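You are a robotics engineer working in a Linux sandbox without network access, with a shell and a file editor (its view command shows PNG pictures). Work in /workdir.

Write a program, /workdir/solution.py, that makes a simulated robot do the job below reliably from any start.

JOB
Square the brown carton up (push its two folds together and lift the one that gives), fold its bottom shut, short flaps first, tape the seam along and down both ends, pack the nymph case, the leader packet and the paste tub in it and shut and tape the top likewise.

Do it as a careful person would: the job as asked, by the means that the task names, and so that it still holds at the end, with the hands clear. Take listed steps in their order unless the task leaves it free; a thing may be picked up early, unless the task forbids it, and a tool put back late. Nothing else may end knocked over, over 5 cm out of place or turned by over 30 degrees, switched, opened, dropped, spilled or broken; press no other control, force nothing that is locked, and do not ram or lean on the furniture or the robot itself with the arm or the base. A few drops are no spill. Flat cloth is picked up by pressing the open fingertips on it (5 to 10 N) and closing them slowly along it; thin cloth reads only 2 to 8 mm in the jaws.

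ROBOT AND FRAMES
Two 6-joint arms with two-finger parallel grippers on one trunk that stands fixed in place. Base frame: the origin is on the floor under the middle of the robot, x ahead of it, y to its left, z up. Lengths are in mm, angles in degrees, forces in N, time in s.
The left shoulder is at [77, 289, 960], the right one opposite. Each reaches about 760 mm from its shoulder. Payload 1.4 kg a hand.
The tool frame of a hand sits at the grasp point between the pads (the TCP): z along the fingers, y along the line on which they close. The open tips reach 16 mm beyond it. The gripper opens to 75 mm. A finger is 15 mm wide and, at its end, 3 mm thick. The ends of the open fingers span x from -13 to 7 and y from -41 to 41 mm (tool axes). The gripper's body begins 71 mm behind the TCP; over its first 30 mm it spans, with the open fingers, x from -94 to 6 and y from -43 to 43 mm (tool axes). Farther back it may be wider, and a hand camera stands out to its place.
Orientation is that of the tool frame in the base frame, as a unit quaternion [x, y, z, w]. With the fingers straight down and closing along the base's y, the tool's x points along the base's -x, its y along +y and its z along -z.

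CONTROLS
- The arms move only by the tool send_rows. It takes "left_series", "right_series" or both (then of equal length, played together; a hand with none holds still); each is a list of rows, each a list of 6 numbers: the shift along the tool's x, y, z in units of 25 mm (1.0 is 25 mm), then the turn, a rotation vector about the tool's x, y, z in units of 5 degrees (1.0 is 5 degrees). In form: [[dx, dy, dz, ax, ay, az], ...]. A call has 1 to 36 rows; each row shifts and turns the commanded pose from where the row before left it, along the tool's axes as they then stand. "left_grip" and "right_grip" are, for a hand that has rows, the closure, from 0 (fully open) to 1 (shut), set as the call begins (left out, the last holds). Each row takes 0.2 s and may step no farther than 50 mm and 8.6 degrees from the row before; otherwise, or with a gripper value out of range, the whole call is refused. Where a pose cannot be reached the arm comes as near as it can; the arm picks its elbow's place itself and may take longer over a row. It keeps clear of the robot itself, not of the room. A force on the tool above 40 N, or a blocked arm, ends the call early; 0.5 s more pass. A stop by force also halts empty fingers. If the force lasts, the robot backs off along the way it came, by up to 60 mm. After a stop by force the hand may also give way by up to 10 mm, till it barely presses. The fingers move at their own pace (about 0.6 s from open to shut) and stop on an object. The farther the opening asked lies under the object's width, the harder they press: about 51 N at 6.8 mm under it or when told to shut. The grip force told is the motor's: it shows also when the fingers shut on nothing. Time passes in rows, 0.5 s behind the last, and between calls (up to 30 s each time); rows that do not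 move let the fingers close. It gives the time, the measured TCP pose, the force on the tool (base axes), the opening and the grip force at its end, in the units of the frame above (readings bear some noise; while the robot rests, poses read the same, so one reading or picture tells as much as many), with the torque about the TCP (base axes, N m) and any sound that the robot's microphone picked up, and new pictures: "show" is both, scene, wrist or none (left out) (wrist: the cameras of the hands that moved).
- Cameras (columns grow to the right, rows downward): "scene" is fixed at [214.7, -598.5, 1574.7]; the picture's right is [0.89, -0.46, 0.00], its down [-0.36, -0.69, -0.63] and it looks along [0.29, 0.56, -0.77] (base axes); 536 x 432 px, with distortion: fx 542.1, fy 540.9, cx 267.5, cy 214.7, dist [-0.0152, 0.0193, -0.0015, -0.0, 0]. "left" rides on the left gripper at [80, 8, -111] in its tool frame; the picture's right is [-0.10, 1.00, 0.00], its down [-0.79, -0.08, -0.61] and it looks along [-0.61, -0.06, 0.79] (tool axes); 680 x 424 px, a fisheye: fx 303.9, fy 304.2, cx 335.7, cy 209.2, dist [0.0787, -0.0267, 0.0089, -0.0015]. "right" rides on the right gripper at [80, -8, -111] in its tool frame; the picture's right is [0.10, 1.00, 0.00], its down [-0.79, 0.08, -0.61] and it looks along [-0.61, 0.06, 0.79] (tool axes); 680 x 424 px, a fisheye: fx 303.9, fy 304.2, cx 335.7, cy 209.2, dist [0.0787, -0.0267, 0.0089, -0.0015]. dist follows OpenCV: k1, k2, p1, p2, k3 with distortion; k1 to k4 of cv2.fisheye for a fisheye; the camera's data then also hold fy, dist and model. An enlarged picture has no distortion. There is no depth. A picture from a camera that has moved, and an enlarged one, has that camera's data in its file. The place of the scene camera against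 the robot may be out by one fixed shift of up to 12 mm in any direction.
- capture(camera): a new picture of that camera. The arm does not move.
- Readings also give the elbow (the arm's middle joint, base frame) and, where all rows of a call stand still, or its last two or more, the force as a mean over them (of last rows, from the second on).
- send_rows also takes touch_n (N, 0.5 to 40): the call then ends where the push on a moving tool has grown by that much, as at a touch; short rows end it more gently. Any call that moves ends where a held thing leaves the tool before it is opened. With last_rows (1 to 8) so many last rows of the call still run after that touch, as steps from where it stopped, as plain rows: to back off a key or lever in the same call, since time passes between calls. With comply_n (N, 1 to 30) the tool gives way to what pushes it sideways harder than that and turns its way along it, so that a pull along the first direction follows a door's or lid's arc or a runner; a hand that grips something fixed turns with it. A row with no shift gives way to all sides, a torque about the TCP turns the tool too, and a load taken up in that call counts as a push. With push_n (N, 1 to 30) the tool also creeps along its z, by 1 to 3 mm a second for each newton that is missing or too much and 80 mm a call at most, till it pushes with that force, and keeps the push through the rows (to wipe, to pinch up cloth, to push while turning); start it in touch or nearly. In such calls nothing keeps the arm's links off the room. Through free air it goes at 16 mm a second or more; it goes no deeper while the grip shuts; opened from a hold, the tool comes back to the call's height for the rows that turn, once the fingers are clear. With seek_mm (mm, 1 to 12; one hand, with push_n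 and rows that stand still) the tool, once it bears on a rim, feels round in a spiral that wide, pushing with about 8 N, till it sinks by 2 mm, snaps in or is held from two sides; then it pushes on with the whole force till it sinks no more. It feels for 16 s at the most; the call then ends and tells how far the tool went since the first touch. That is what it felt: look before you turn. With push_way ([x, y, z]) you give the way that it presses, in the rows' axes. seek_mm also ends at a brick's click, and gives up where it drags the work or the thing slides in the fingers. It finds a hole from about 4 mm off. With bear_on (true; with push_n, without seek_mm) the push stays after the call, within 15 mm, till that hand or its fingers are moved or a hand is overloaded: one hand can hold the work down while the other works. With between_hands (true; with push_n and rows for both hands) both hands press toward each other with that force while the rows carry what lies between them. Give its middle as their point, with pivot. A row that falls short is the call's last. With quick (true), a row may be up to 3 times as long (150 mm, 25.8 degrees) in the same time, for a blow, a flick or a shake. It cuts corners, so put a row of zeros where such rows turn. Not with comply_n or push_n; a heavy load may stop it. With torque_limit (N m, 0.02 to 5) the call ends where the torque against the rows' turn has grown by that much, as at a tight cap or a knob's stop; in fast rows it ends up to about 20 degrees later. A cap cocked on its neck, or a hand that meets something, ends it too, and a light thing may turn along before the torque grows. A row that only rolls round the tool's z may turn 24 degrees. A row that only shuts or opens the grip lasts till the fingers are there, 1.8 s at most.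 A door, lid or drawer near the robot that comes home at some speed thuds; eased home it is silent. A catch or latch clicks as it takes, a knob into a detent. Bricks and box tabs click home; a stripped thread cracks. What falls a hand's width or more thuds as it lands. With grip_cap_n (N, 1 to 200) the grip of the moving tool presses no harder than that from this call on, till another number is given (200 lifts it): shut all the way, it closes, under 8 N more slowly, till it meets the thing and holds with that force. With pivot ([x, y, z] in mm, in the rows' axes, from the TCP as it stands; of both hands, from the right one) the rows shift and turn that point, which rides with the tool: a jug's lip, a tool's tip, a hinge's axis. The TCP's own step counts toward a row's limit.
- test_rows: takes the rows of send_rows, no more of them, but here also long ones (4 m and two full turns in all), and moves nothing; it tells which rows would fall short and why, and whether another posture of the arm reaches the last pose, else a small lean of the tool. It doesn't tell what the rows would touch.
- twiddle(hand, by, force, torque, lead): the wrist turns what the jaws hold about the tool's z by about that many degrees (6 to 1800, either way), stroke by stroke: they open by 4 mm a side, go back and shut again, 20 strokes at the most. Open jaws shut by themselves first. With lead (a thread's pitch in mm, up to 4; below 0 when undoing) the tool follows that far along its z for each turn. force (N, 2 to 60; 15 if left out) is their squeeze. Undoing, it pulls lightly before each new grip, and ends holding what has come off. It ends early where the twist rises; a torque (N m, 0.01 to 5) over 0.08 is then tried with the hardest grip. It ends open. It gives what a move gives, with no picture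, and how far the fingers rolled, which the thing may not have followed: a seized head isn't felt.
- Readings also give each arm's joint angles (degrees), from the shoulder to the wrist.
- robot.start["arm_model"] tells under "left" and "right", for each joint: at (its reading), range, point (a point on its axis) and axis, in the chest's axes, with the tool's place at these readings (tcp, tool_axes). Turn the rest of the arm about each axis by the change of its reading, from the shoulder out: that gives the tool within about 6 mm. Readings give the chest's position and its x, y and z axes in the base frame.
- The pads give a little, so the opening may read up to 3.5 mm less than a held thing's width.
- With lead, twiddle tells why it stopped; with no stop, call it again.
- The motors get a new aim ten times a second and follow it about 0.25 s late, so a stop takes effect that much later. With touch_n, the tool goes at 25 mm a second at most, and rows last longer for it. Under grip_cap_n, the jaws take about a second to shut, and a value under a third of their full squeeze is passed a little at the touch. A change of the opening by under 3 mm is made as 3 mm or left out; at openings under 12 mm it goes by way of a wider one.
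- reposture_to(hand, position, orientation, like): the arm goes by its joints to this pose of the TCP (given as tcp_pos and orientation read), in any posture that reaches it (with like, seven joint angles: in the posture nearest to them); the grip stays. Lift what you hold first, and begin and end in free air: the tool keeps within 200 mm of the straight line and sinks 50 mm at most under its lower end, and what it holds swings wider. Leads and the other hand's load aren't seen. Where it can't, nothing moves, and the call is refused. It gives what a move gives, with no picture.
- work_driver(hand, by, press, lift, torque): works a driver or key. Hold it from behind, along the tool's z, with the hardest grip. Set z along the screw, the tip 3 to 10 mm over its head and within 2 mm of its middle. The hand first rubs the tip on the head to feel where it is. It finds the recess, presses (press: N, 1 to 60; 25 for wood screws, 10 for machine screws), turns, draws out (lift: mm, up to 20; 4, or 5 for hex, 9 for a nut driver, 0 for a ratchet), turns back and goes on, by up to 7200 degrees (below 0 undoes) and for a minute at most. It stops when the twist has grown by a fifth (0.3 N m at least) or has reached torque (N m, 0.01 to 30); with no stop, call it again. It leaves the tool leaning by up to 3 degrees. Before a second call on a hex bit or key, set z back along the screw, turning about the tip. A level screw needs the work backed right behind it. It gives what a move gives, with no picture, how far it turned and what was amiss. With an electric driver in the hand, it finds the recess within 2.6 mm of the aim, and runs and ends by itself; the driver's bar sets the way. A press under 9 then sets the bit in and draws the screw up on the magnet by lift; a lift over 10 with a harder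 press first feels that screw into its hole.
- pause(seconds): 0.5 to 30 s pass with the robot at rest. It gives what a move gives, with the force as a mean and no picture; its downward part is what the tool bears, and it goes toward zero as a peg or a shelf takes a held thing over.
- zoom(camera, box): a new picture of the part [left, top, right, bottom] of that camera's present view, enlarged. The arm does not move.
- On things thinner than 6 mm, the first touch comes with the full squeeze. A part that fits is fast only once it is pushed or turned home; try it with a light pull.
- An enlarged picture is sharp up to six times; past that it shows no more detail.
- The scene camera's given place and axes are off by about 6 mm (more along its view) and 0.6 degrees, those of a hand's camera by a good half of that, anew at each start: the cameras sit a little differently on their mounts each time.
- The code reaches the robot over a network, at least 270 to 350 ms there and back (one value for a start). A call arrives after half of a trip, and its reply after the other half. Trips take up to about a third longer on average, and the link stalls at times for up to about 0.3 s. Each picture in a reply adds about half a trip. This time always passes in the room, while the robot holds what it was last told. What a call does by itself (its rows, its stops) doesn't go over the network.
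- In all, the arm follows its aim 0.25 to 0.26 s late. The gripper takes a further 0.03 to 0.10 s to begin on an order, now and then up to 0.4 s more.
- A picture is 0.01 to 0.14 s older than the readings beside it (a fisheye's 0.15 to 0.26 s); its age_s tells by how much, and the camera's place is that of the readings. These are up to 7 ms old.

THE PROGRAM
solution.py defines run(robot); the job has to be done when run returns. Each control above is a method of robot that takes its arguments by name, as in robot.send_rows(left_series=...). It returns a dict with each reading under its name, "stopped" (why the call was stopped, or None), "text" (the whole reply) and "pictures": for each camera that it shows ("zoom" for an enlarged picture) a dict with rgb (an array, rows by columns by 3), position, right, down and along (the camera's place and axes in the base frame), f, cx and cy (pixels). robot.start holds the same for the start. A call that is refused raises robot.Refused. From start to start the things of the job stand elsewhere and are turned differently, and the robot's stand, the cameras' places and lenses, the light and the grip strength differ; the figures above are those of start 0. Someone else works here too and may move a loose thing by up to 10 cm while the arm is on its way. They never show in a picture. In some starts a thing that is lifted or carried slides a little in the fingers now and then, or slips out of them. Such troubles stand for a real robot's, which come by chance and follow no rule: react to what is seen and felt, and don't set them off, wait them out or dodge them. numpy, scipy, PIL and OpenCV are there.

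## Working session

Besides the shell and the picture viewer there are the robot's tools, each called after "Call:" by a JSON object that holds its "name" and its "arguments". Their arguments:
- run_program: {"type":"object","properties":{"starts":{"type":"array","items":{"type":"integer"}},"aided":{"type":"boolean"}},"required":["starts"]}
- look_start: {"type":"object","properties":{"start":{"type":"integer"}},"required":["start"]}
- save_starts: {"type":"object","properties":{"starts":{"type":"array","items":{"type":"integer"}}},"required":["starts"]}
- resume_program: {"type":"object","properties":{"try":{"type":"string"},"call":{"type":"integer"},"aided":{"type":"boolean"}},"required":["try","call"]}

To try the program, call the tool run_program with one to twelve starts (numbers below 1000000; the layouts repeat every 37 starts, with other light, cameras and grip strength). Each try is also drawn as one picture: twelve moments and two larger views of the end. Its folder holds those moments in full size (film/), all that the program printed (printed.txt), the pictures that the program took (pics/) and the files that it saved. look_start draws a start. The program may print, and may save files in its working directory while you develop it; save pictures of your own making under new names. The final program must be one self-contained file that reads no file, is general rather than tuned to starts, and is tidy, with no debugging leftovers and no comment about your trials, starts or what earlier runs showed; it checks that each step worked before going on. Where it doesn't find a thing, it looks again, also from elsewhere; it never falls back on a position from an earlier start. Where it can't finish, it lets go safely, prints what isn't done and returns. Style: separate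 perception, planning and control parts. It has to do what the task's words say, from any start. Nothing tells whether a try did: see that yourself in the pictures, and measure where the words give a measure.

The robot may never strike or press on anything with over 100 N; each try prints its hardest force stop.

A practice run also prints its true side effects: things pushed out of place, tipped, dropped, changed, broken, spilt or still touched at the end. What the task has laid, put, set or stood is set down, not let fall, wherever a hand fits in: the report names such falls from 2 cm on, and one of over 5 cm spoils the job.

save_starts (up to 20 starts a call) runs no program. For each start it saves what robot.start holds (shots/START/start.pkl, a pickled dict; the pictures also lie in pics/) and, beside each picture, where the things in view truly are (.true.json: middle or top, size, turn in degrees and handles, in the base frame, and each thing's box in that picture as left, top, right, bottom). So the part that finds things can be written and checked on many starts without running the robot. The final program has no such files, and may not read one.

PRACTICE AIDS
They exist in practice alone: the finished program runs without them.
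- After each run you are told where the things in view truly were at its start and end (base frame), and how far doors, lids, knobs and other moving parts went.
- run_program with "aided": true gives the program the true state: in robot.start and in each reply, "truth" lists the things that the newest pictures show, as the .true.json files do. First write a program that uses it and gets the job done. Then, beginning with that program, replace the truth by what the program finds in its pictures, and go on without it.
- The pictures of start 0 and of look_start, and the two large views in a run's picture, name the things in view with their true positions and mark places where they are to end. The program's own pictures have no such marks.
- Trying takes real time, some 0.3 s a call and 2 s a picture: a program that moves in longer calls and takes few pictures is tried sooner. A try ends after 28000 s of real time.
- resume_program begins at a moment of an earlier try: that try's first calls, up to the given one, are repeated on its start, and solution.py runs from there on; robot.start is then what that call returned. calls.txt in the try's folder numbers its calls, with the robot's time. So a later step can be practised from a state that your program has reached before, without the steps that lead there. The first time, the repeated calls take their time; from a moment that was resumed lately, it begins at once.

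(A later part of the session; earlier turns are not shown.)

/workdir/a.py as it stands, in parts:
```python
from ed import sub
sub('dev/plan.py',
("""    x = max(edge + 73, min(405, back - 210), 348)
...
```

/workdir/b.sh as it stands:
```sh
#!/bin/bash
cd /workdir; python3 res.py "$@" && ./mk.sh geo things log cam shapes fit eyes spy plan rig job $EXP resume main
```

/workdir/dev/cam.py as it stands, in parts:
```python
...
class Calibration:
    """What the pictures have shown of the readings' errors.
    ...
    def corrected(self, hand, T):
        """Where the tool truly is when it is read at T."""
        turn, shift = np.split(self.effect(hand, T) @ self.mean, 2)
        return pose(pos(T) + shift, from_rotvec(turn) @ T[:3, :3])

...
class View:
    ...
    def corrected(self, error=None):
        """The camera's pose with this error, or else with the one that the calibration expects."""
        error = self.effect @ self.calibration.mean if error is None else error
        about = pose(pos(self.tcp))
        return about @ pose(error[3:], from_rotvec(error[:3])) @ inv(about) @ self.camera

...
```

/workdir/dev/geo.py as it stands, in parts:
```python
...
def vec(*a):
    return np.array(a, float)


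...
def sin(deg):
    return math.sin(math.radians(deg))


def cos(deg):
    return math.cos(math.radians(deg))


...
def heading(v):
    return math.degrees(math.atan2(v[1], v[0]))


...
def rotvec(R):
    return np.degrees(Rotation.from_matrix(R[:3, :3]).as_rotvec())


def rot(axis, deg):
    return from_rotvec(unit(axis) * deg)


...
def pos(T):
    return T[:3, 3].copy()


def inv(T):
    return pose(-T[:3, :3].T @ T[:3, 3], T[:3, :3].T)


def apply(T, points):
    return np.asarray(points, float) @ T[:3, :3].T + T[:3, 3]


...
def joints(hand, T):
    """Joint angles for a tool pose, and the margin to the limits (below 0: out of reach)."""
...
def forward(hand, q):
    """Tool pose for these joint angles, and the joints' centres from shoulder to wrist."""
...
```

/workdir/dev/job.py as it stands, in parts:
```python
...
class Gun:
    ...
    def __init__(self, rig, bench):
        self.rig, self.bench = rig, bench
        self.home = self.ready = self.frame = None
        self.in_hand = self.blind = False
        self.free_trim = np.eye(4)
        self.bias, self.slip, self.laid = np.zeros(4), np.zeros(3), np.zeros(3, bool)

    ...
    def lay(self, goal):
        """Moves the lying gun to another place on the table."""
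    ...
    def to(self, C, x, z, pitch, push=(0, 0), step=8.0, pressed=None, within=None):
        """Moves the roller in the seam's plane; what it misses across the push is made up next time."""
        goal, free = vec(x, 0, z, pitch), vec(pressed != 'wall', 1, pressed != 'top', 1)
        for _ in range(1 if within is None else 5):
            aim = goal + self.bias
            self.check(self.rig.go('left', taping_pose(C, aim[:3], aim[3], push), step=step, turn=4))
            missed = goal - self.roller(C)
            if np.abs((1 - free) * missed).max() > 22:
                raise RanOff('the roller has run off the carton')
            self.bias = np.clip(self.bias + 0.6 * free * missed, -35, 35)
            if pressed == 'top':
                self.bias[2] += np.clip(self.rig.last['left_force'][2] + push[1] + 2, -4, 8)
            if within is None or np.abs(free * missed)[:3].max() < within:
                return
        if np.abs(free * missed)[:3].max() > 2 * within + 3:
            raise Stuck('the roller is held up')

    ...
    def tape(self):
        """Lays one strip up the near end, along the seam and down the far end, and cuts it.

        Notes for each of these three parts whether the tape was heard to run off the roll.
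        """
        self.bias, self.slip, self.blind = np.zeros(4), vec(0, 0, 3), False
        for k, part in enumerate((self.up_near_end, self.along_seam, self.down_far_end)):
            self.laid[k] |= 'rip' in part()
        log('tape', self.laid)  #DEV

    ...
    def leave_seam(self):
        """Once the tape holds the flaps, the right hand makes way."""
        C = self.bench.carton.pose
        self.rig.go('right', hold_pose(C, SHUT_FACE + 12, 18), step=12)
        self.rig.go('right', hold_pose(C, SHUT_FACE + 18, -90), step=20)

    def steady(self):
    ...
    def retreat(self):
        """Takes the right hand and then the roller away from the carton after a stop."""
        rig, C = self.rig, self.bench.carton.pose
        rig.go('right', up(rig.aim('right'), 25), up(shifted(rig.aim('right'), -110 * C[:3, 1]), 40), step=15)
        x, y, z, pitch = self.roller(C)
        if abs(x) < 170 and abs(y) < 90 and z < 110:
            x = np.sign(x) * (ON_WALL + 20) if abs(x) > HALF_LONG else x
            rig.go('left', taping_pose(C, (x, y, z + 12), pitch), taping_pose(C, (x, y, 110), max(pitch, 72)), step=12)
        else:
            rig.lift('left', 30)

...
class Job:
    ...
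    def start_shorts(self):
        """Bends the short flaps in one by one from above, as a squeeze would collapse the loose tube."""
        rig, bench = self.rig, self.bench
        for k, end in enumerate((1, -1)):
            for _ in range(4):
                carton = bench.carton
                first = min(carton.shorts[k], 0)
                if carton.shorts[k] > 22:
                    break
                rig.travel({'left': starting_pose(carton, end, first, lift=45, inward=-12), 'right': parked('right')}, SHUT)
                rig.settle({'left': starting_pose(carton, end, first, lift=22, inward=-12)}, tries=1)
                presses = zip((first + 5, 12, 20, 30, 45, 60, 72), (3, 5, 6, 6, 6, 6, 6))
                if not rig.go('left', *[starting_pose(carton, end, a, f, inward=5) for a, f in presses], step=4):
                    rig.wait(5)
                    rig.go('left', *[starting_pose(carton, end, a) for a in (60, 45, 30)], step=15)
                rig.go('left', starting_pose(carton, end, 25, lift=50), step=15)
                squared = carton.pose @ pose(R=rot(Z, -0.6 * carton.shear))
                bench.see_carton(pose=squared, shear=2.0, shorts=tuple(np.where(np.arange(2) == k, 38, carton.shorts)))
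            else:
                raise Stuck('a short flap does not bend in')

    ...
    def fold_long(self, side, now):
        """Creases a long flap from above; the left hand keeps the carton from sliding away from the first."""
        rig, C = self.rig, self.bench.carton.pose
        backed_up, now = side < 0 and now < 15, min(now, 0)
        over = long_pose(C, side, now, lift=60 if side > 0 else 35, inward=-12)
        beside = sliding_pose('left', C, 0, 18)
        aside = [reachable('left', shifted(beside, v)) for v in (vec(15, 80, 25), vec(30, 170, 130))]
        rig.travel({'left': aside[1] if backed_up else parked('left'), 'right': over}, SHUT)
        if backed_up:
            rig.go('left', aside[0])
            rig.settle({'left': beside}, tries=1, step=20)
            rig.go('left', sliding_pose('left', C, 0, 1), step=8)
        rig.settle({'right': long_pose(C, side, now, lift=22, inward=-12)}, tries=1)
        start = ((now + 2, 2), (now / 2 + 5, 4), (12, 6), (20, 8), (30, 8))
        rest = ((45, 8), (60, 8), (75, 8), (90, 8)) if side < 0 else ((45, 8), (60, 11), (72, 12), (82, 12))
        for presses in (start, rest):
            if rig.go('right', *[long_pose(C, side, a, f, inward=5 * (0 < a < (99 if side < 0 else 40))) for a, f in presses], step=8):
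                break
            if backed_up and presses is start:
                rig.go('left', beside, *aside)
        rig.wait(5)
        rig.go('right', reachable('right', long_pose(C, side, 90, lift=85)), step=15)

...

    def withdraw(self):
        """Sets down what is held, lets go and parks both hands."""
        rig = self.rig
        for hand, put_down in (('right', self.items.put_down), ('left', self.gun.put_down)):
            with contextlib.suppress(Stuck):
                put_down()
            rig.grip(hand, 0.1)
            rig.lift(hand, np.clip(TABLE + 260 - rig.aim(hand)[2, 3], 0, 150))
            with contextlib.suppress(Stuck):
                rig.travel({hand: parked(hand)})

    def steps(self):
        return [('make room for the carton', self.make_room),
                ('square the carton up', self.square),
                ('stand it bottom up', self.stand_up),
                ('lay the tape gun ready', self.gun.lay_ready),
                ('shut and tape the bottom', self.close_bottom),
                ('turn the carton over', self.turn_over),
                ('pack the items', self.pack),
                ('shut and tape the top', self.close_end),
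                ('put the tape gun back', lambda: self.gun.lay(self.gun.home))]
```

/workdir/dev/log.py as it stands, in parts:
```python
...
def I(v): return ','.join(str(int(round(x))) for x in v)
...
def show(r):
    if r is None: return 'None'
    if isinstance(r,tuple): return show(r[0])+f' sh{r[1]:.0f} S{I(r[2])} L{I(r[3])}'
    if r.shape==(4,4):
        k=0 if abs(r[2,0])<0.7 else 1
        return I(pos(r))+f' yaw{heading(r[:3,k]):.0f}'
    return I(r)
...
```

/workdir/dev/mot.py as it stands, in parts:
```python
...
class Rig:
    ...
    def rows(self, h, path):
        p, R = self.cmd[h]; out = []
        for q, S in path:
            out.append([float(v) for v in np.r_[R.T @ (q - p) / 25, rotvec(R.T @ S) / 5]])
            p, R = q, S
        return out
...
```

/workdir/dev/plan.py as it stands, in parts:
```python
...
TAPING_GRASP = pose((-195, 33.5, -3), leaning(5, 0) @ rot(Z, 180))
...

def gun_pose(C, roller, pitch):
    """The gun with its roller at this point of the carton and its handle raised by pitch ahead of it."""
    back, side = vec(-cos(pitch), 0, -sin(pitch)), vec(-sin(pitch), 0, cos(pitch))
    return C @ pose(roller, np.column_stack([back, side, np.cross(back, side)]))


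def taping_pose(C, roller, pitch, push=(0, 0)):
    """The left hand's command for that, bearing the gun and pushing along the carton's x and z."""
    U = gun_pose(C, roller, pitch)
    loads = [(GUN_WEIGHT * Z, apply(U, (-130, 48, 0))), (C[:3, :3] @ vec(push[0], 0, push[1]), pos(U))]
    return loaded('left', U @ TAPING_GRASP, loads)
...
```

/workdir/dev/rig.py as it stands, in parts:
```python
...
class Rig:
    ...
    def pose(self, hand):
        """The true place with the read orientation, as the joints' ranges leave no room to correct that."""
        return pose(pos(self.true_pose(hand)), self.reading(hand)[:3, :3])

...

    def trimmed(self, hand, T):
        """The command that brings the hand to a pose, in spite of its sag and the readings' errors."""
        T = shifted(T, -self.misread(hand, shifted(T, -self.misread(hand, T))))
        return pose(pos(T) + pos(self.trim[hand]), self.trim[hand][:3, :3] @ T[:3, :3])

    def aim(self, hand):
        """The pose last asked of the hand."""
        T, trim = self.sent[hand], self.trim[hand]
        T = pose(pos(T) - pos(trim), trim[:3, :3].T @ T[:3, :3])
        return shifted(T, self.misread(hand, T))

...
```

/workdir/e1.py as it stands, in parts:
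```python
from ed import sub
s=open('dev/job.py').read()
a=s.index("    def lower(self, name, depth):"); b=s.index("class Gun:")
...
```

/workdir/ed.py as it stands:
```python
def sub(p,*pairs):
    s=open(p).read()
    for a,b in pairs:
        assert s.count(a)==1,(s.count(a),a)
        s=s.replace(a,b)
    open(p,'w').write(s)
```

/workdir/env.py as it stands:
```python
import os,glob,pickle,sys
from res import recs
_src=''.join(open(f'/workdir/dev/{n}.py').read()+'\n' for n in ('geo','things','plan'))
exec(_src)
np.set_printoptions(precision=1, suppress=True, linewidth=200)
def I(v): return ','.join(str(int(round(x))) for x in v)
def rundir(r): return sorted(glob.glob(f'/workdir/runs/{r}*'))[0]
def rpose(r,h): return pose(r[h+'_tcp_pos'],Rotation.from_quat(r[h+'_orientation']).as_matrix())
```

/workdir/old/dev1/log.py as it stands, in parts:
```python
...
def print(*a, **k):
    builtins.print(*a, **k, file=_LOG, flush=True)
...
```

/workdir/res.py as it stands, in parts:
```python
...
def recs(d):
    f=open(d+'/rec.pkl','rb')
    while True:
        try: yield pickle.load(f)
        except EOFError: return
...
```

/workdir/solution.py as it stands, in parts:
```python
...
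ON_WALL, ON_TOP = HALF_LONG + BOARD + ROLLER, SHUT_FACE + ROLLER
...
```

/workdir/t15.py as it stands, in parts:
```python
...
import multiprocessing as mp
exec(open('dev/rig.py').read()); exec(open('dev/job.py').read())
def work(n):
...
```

```bash
cd /workdir && export OMP_NUM_THREADS=1 && cat > clr.py <<'E'
# clearance of the gun's handle to the right arm in the taping moves
from data import *
def seg(a,b,n=25): return np.linspace(a,b,n)
for n in sys.argv[1:]:
    d=rundir(n); C=None; rows=[]; cur=None
    for r in recs(d):
        if r[0]=='call' and r[1] in('fit_carton','follow') and r[4] is not None: C=r[4][0]
        if r[0]=='move' and r[3]=='hold_longs': cur=None
        if r[0]=='move' and r[3]=='to':
            if cur is None: cur=[]; rows.append(cur)
            L=rpose(r[2],'left'); Rr=rpose(r[2],'right'); U=L@inv(TAPING_GRASP)
            q=joints('right',Rr)[0]; pts=forward('right',q)[1]
            h=apply(U,seg(vec(-295,33.5,0),vec(-173,33.5,0)))
            best=(1e9,)
            for k,(a,b) in enumerate(zip(pts,pts[1:])):
                s=seg(a,b); D=np.linalg.norm(h[:,None]-s[None],axis=2); i,j=np.unravel_index(D.argmin(),D.shape)
                if D.min()<best[0]: best=(D.min(),k,i,j)
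            Uc=inv(C)@U
            cur.append((best[0],best[1:],r[2]['clock'],I(pos(Uc)),round(heading((-Uc[0,0],-Uc[2,0]))),I(C[:3,:3].T@r[2]['left_force']),show(C) if 0 else I(pos(C))+' %.0f'%heading(C[:3,0])))
    for cur in rows:
        b=min(cur); print(n,round(b[0]),[int(x) for x in b[1]],round(b[2]),*b[3:])
E
python3 clr.py 094_start{71,4,5,8,12,14,23,31} 087_start{1,19,37,4,59,7}
```

```text
094_start71 86 [1, 19, 12] 709 -100,-10,70 91 1,2,6 452,4,846 28
094_start71 89 [1, 5, 13] 1232 -133,-5,14 79 -1,0,-2 453,6,778 28
094_start4 81 [1, 16, 16] 568 -67,2,57 95 0,1,5 379,66,846 44
094_start4 91 [1, 1, 16] 1147 -119,-5,-5 79 -1,1,-1 363,63,778 37
094_start5 78 [1, 24, 18] 604 -67,-5,87 83 0,0,-3 409,21,846 31
094_start8 73 [1, 19, 12] 646 -106,-16,79 92 0,1,7 417,18,846 32
094_start8 73 [1, 13, 9] 1173 -116,-16,79 90 9,7,7 405,22,778 33
094_start8 89 [1, 14, 11] 1325 -104,-16,78 91 -1,2,7 406,35,778 32
094_start12 89 [1, 17, 19] 600 -25,0,54 94 0,-1,5 366,45,846 39
094_start12 83 [1, 1, 15] 1168 -113,-4,-6 79 -1,0,-2 366,41,778 40
094_start14 89 [1, 22, 17] 619 -72,-3,79 82 0,0,-2 390,28,846 33
094_start14 93 [1, 1, 14] 1195 -121,0,-3 79 -1,-1,-2 390,37,778 35
094_start23 87 [1, 16, 13] 648 -81,-9,63 93 0,1,7 362,56,846 40
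094_start23 92 [1, 1, 14] 1211 -121,-6,1 79 0,0,-2 357,57,778 38
094_start31 100 [1, 22, 12] 739 -125,-1,67 80 1,-2,-3 450,9,846 28
094_start31 101 [1, 4, 14] 1288 -121,1,-3 79 0,0,-2 442,15,778 30
087_start1 59 [1, 15, 15] 606 -79,-19,54 92 -1,8,-4 424,21,846 35
087_start1 57 [1, 14, 14] 804 -88,-12,45 90 1,6,5 421,19,846 37
087_start1 84 [1, 1, 15] 1351 -120,-12,-7 79 -1,0,-2 410,28,778 30
087_start1 86 [1, 8, 13] 1507 -81,-14,42 92 0,1,6 409,25,778 28
087_start1 107 [1, 3, 16] 1675 -117,3,2 79 0,-1,-2 408,38,778 31
087_start1 94 [1, 3, 16] 1801 -120,-12,0 79 0,0,-3 407,37,778 30
087_start37 75 [1, 22, 19] 598 -19,-20,72 94 -2,2,4 458,7,846 27
087_start37 83 [1, 22, 17] 767 -40,-13,72 96 -2,2,3 453,19,846 29
087_start37 87 [1, 8, 14] 1287 -119,-14,20 80 -4,2,-2 446,15,778 28
087_start59 97 [1, 24, 18] 759 -51,-11,117 84 -1,2,-6 412,23,846 31
087_start59 101 [1, 13, 12] 1311 -132,-3,66 80 0,-2,-4 409,29,778 31
087_start7 95 [1, 18, 19] 558 -17,3,53 94 0,2,5 365,72,846 41
087_start7 91 [1, 3, 15] 1108 -119,-4,-1 79 -6,-2,-4 363,76,778 42
```

```bash
cd /workdir && export OMP_NUM_THREADS=1 && cat > clr.py <<'E'
# clearance of the gun's handle to the right arm in the taping moves
from data import *
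def seg(a,b,n=25): return np.linspace(a,b,n)
for n in sys.argv[1:]:
    d=rundir(n); C=None; rows=[]; cur=None; cal=Calibration()
    S=[r[1] for r in recs(d) if r[0]=='state']
    cal.mean=S[-1]['cal'][0]
    for r in recs(d):
        if r[0]=='call' and r[1] in('fit_carton','follow') and r[4] is not None: C=r[4][0]
        if r[0]=='move' and r[3]=='hold_longs': cur=None
        if r[0]=='move' and r[3]=='to':
            if cur is None: cur=[]; rows.append(cur)
            L0=rpose(r[2],'left'); L=cal.corrected('left',L0); Rr=rpose(r[2],'right'); U=L@inv(TAPING_GRASP)
            q=joints('right',Rr)[0]; pts=forward('right',q)[1]
            h=apply(U,seg(vec(-295,33.5,0),vec(-173,33.5,0)))
            s=seg(pts[1],pts[2]); D=np.linalg.norm(h[:,None]-s[None],axis=2); i,j=np.unravel_index(D.argmin(),D.shape)
            Uc=inv(C)@U; U0=inv(C)@L0@inv(TAPING_GRASP)
            tilt=lambda T: math.degrees(math.asin(T[2,2])); yaw=lambda T: math.degrees(math.asin(T[0,2]))
            cur.append(dict(d=D.min(),ij=(int(i),int(j)),t=r[2]['clock'],p=pos(Uc),pitch=heading((-Uc[0,0],-Uc[2,0])),tilt=tilt(Uc),t0=tilt(U0),yaw=yaw(Uc),m=joints('left',r[1]['left'])[1],F=C[:3,:3].T@r[2]['left_force'],v=C[:3,:3].T@(s[j]-h[i])))
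    for cur in rows:
        b=min(cur,key=lambda c:c['d']); top=[c for c in cur if -95<c['p'][0]<-20 and c['p'][2]<78] or cur; far=[c for c in cur if c['p'][0]>80] or cur
        f=lambda cs,k: round(np.median([c[k] for c in cs]))
        print(n[4:],'d',round(b['d']),b['ij'],I(b['v']),'at',I(b['p']),round(b['pitch']),'F',I(b['F']),'| tilt',f(top,'tilt'),f(top,'t0'),'yaw',f(top,'yaw'),'pitch',f(top,'pitch'),'| far',f(far,'tilt'),f(far,'yaw'),'m',round(min(c['m'] for c in cur)))
E
python3 clr.py 094_start{71,4,5,8,12,14,23,31} 087_start{1,19,37,4,59,7} 086_start{40,54,55}
```

```text
start71 d 79 (16, 13) -4,-79,-2 at -88,-6,57 92 F 1,2,6 | tilt 1 -2 yaw 0 pitch 95 | far 1 0 m 19
start71 d 79 (2, 14) -4,-79,-5 at -122,0,1 80 F -1,0,-2 | tilt 2 -1 yaw 0 pitch 93 | far 1 -1 m 21
start4 d 86 (17, 15) -12,-85,3 at -76,5,62 94 F 0,1,5 | tilt -1 -1 yaw 1 pitch 91 | far -1 2 m 24
start4 d 97 (1, 15) -1,-97,-2 at -129,1,1 78 F -1,1,-1 | tilt -2 -2 yaw 2 pitch 92 | far 0 2 m 16
start5 d 79 (23, 18) 4,-79,-2 at -76,0,80 79 F 0,0,-3 | tilt 0 -2 yaw 0 pitch 90 | far 1 0 m 22
start8 d 61 (14, 13) -3,-61,-3 at -91,-9,57 92 F 0,1,7 | tilt 4 -1 yaw -1 pitch 93 | far 3 -1 m 21
start8 d 60 (8, 10) -7,-59,-4 at -99,-8,57 91 F 9,7,7 | tilt 3 -2 yaw -5 pitch 92 | far 4 -3 m 29
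start8 d 72 (0, 15) 3,-72,-6 at -126,-2,-1 79 F 0,-1,-2 | tilt 4 -1 yaw -2 pitch 92 | far 3 -2 m 20
start12 d 91 (18, 18) -3,-91,3 at -41,0,57 91 F 0,-1,5 | tilt -2 -1 yaw -1 pitch 90 | far 0 0 m 22
start12 d 87 (2, 15) -4,-87,3 at -130,-3,-1 76 F -1,0,-2 | tilt -1 -1 yaw 0 pitch 90 | far 0 0 m 20
start14 d 93 (22, 16) -1,-93,-1 at -79,-1,82 82 F 0,0,-2 | tilt -2 -1 yaw 2 pitch 92 | far -1 2 m 22
start14 d 97 (1, 14) 0,-97,-3 at -128,2,-1 79 F -1,-1,-2 | tilt -2 -2 yaw 2 pitch 92 | far -1 2 m 21
start23 d 83 (16, 13) -6,-83,1 at -85,-8,59 91 F 0,1,7 | tilt 0 -1 yaw -1 pitch 91 | far 1 -1 m 22
start23 d 87 (1, 15) 1,-87,-3 at -125,-5,-2 77 F 0,0,-2 | tilt 0 -2 yaw -1 pitch 91 | far 1 -1 m 16
start31 d 101 (19, 13) -6,-101,1 at -67,-1,57 95 F -1,0,4 | tilt -2 -1 yaw 0 pitch 92 | far -1 0 m 16
start31 d 103 (11, 12) -2,-103,0 at -131,1,38 80 F 0,0,-2 | tilt -1 -1 yaw 0 pitch 92 | far -1 1 m 21
start1 d 55 (16, 14) -8,-54,2 at -89,-24,55 90 F -1,8,-4 | tilt -1 0 yaw -3 pitch 90 | far -1 -3 m 35
start1 d 54 (14, 13) -10,-53,0 at -99,-17,46 89 F 1,6,5 | tilt -2 -1 yaw -4 pitch 91 | far 0 -3 m 25
start1 d 80 (1, 15) 1,-80,-1 at -128,-22,-5 78 F -1,0,-2 | tilt -6 -5 yaw -5 pitch 84 | far -1 -4 m 19
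start1 d 81 (9, 13) 10,-81,2 at -90,-20,44 91 F 0,1,6 | tilt -1 0 yaw -4 pitch 91 | far 0 -4 m 18
start1 d 103 (4, 16) 0,-103,1 at -125,-6,4 77 F 0,-1,-2 | tilt -6 -5 yaw -6 pitch 86 | far 0 -4 m 16
start1 d 90 (3, 16) 5,-90,-2 at -129,-21,2 78 F 0,0,-3 | tilt -6 -5 yaw -6 pitch 86 | far -1 -4 m 18
start37 d 68 (20, 20) 4,-68,-2 at -11,-16,62 94 F -2,2,4 | tilt 3 -1 yaw -1 pitch 92 | far 1 -1 m 5
start37 d 76 (19, 18) 2,-75,-6 at -30,-8,63 96 F -2,2,3 | tilt 3 -1 yaw -1 pitch 92 | far 1 -1 m 20
start37 d 75 (6, 15) -3,-75,-4 at -109,-10,10 80 F -4,2,-2 | tilt 2 -1 yaw -1 pitch 92 | far 2 -1 m 21Traceback (most recent call last):
  File "/workdir/clr.py", line 7, in <module>
    cal.mean=S[-1]['cal'][0]
             ~^^^^
IndexError: list index out of range
```

```bash
cd /workdir && export OMP_NUM_THREADS=1 && cat > p.py <<'E'
from ed import sub
sub('dev/plan.py',('''def gun_pose(C, roller, pitch):
    """The gun with its roller at this point of the carton and its handle raised by pitch ahead of it."""
    back, side = vec(-cos(pitch), 0, -sin(pitch)), vec(-sin(pitch), 0, cos(pitch))
    return C @ pose(roller, np.column_stack([back, side, np.cross(back, side)]))


def taping_pose(C, roller, pitch, push=(0, 0)):
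    """The left hand's command for that, bearing the gun and pushing along the carton's x and z."""
    U = gun_pose(C, roller, pitch)
''','''def gun_pose(C, roller, pitch, tilt):
    """The gun with its roller at this point of the carton, its handle raised by pitch ahead of it and tilted sideways."""
    back, side = vec(-cos(pitch), 0, -sin(pitch)), vec(-sin(pitch), 0, cos(pitch))
    return C @ pose(roller, rot(X, tilt) @ np.column_stack([back, side, np.cross(back, side)]))


def taping_pose(C, roller, pitch, tilt=0.0, push=(0, 0)):
    """The left hand's command for that, bearing the gun and pushing along the carton's x and z."""
    U = gun_pose(C, roller, pitch, tilt)
'''))
sub('dev/rig.py',('''    def trimmed(self, hand, T):''','''    def misturned(self, hand, T):
        return rotvec(self.calibration.corrected(hand, T) @ inv(T))

    def trimmed(self, hand, T):'''))
sub('dev/job.py',
('''        self.free_trim = np.eye(4)
''','''        self.free_trim, self.tilt = np.eye(4), 0.0
'''),
("taping_pose(C, aim[:3], aim[3], push)","taping_pose(C, aim[:3], aim[3], self.tilt, push)"),
('''        self.bias, self.slip, self.blind = np.zeros(4), vec(0, 0, 3), False
''','''        C = self.bench.carton.pose
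        self.bias, self.slip, self.blind = np.zeros(4), vec(0, 0, 3), False
        self.tilt = -C[:3, 0] @ self.rig.misturned('left', taping_pose(C, (-50, 0, ON_TOP), 90))
'''),
("taping_pose(C, (x, y, z + 12), pitch), taping_pose(C, (x, y, 110), max(pitch, 72)), step=12)","taping_pose(C, (x, y, z + 12), pitch, self.tilt), taping_pose(C, (x, y, 110), max(pitch, 72), self.tilt), step=12)"),
("for a, f in presses], step=8):","for a, f in presses], step=8, touch_n=22):"),
("for a, f in presses], step=4):","for a, f in presses], step=4, touch_n=22):"),
('''    def withdraw(self):
        """Sets down what is held, lets go and parks both hands."""
''','''    def return_gun(self):
        if self.gun.home is not None:
            self.gun.lay(self.gun.home)

    def withdraw(self):
        """Sets down what is held, lets go and parks both hands."""
'''),
("lambda: self.gun.lay(self.gun.home)","self.return_gun"))
E
python3 p.py && ./b.sh - 0 9 && python3 -m py_compile solution.py && cat mk.sh; sed -n 1,30p dev/geo.py
```

```text
#!/bin/bash
cd /workdir; for f in "$@"; do cat dev/$f.py; echo; done > solution.py; python3 -m py_compile solution.py
import collections
import contextlib
import math
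import re

import cv2
import numpy as np
from scipy.linalg import block_diag
from scipy.spatial.transform import Rotation

# ---------------------------------------------------------------- geometry
# Poses are 4 x 4 matrices; lengths are in mm and angles in degrees.

X, Y, Z = np.eye(3)
HANDS = ('left', 'right')
SIDE = {'left': 1.0, 'right': -1.0}


def vec(*a):
    return np.array(a, float)


def unit(v):
    return np.asarray(v, float) / np.linalg.norm(v)


def sin(deg):
    return math.sin(math.radians(deg))
```

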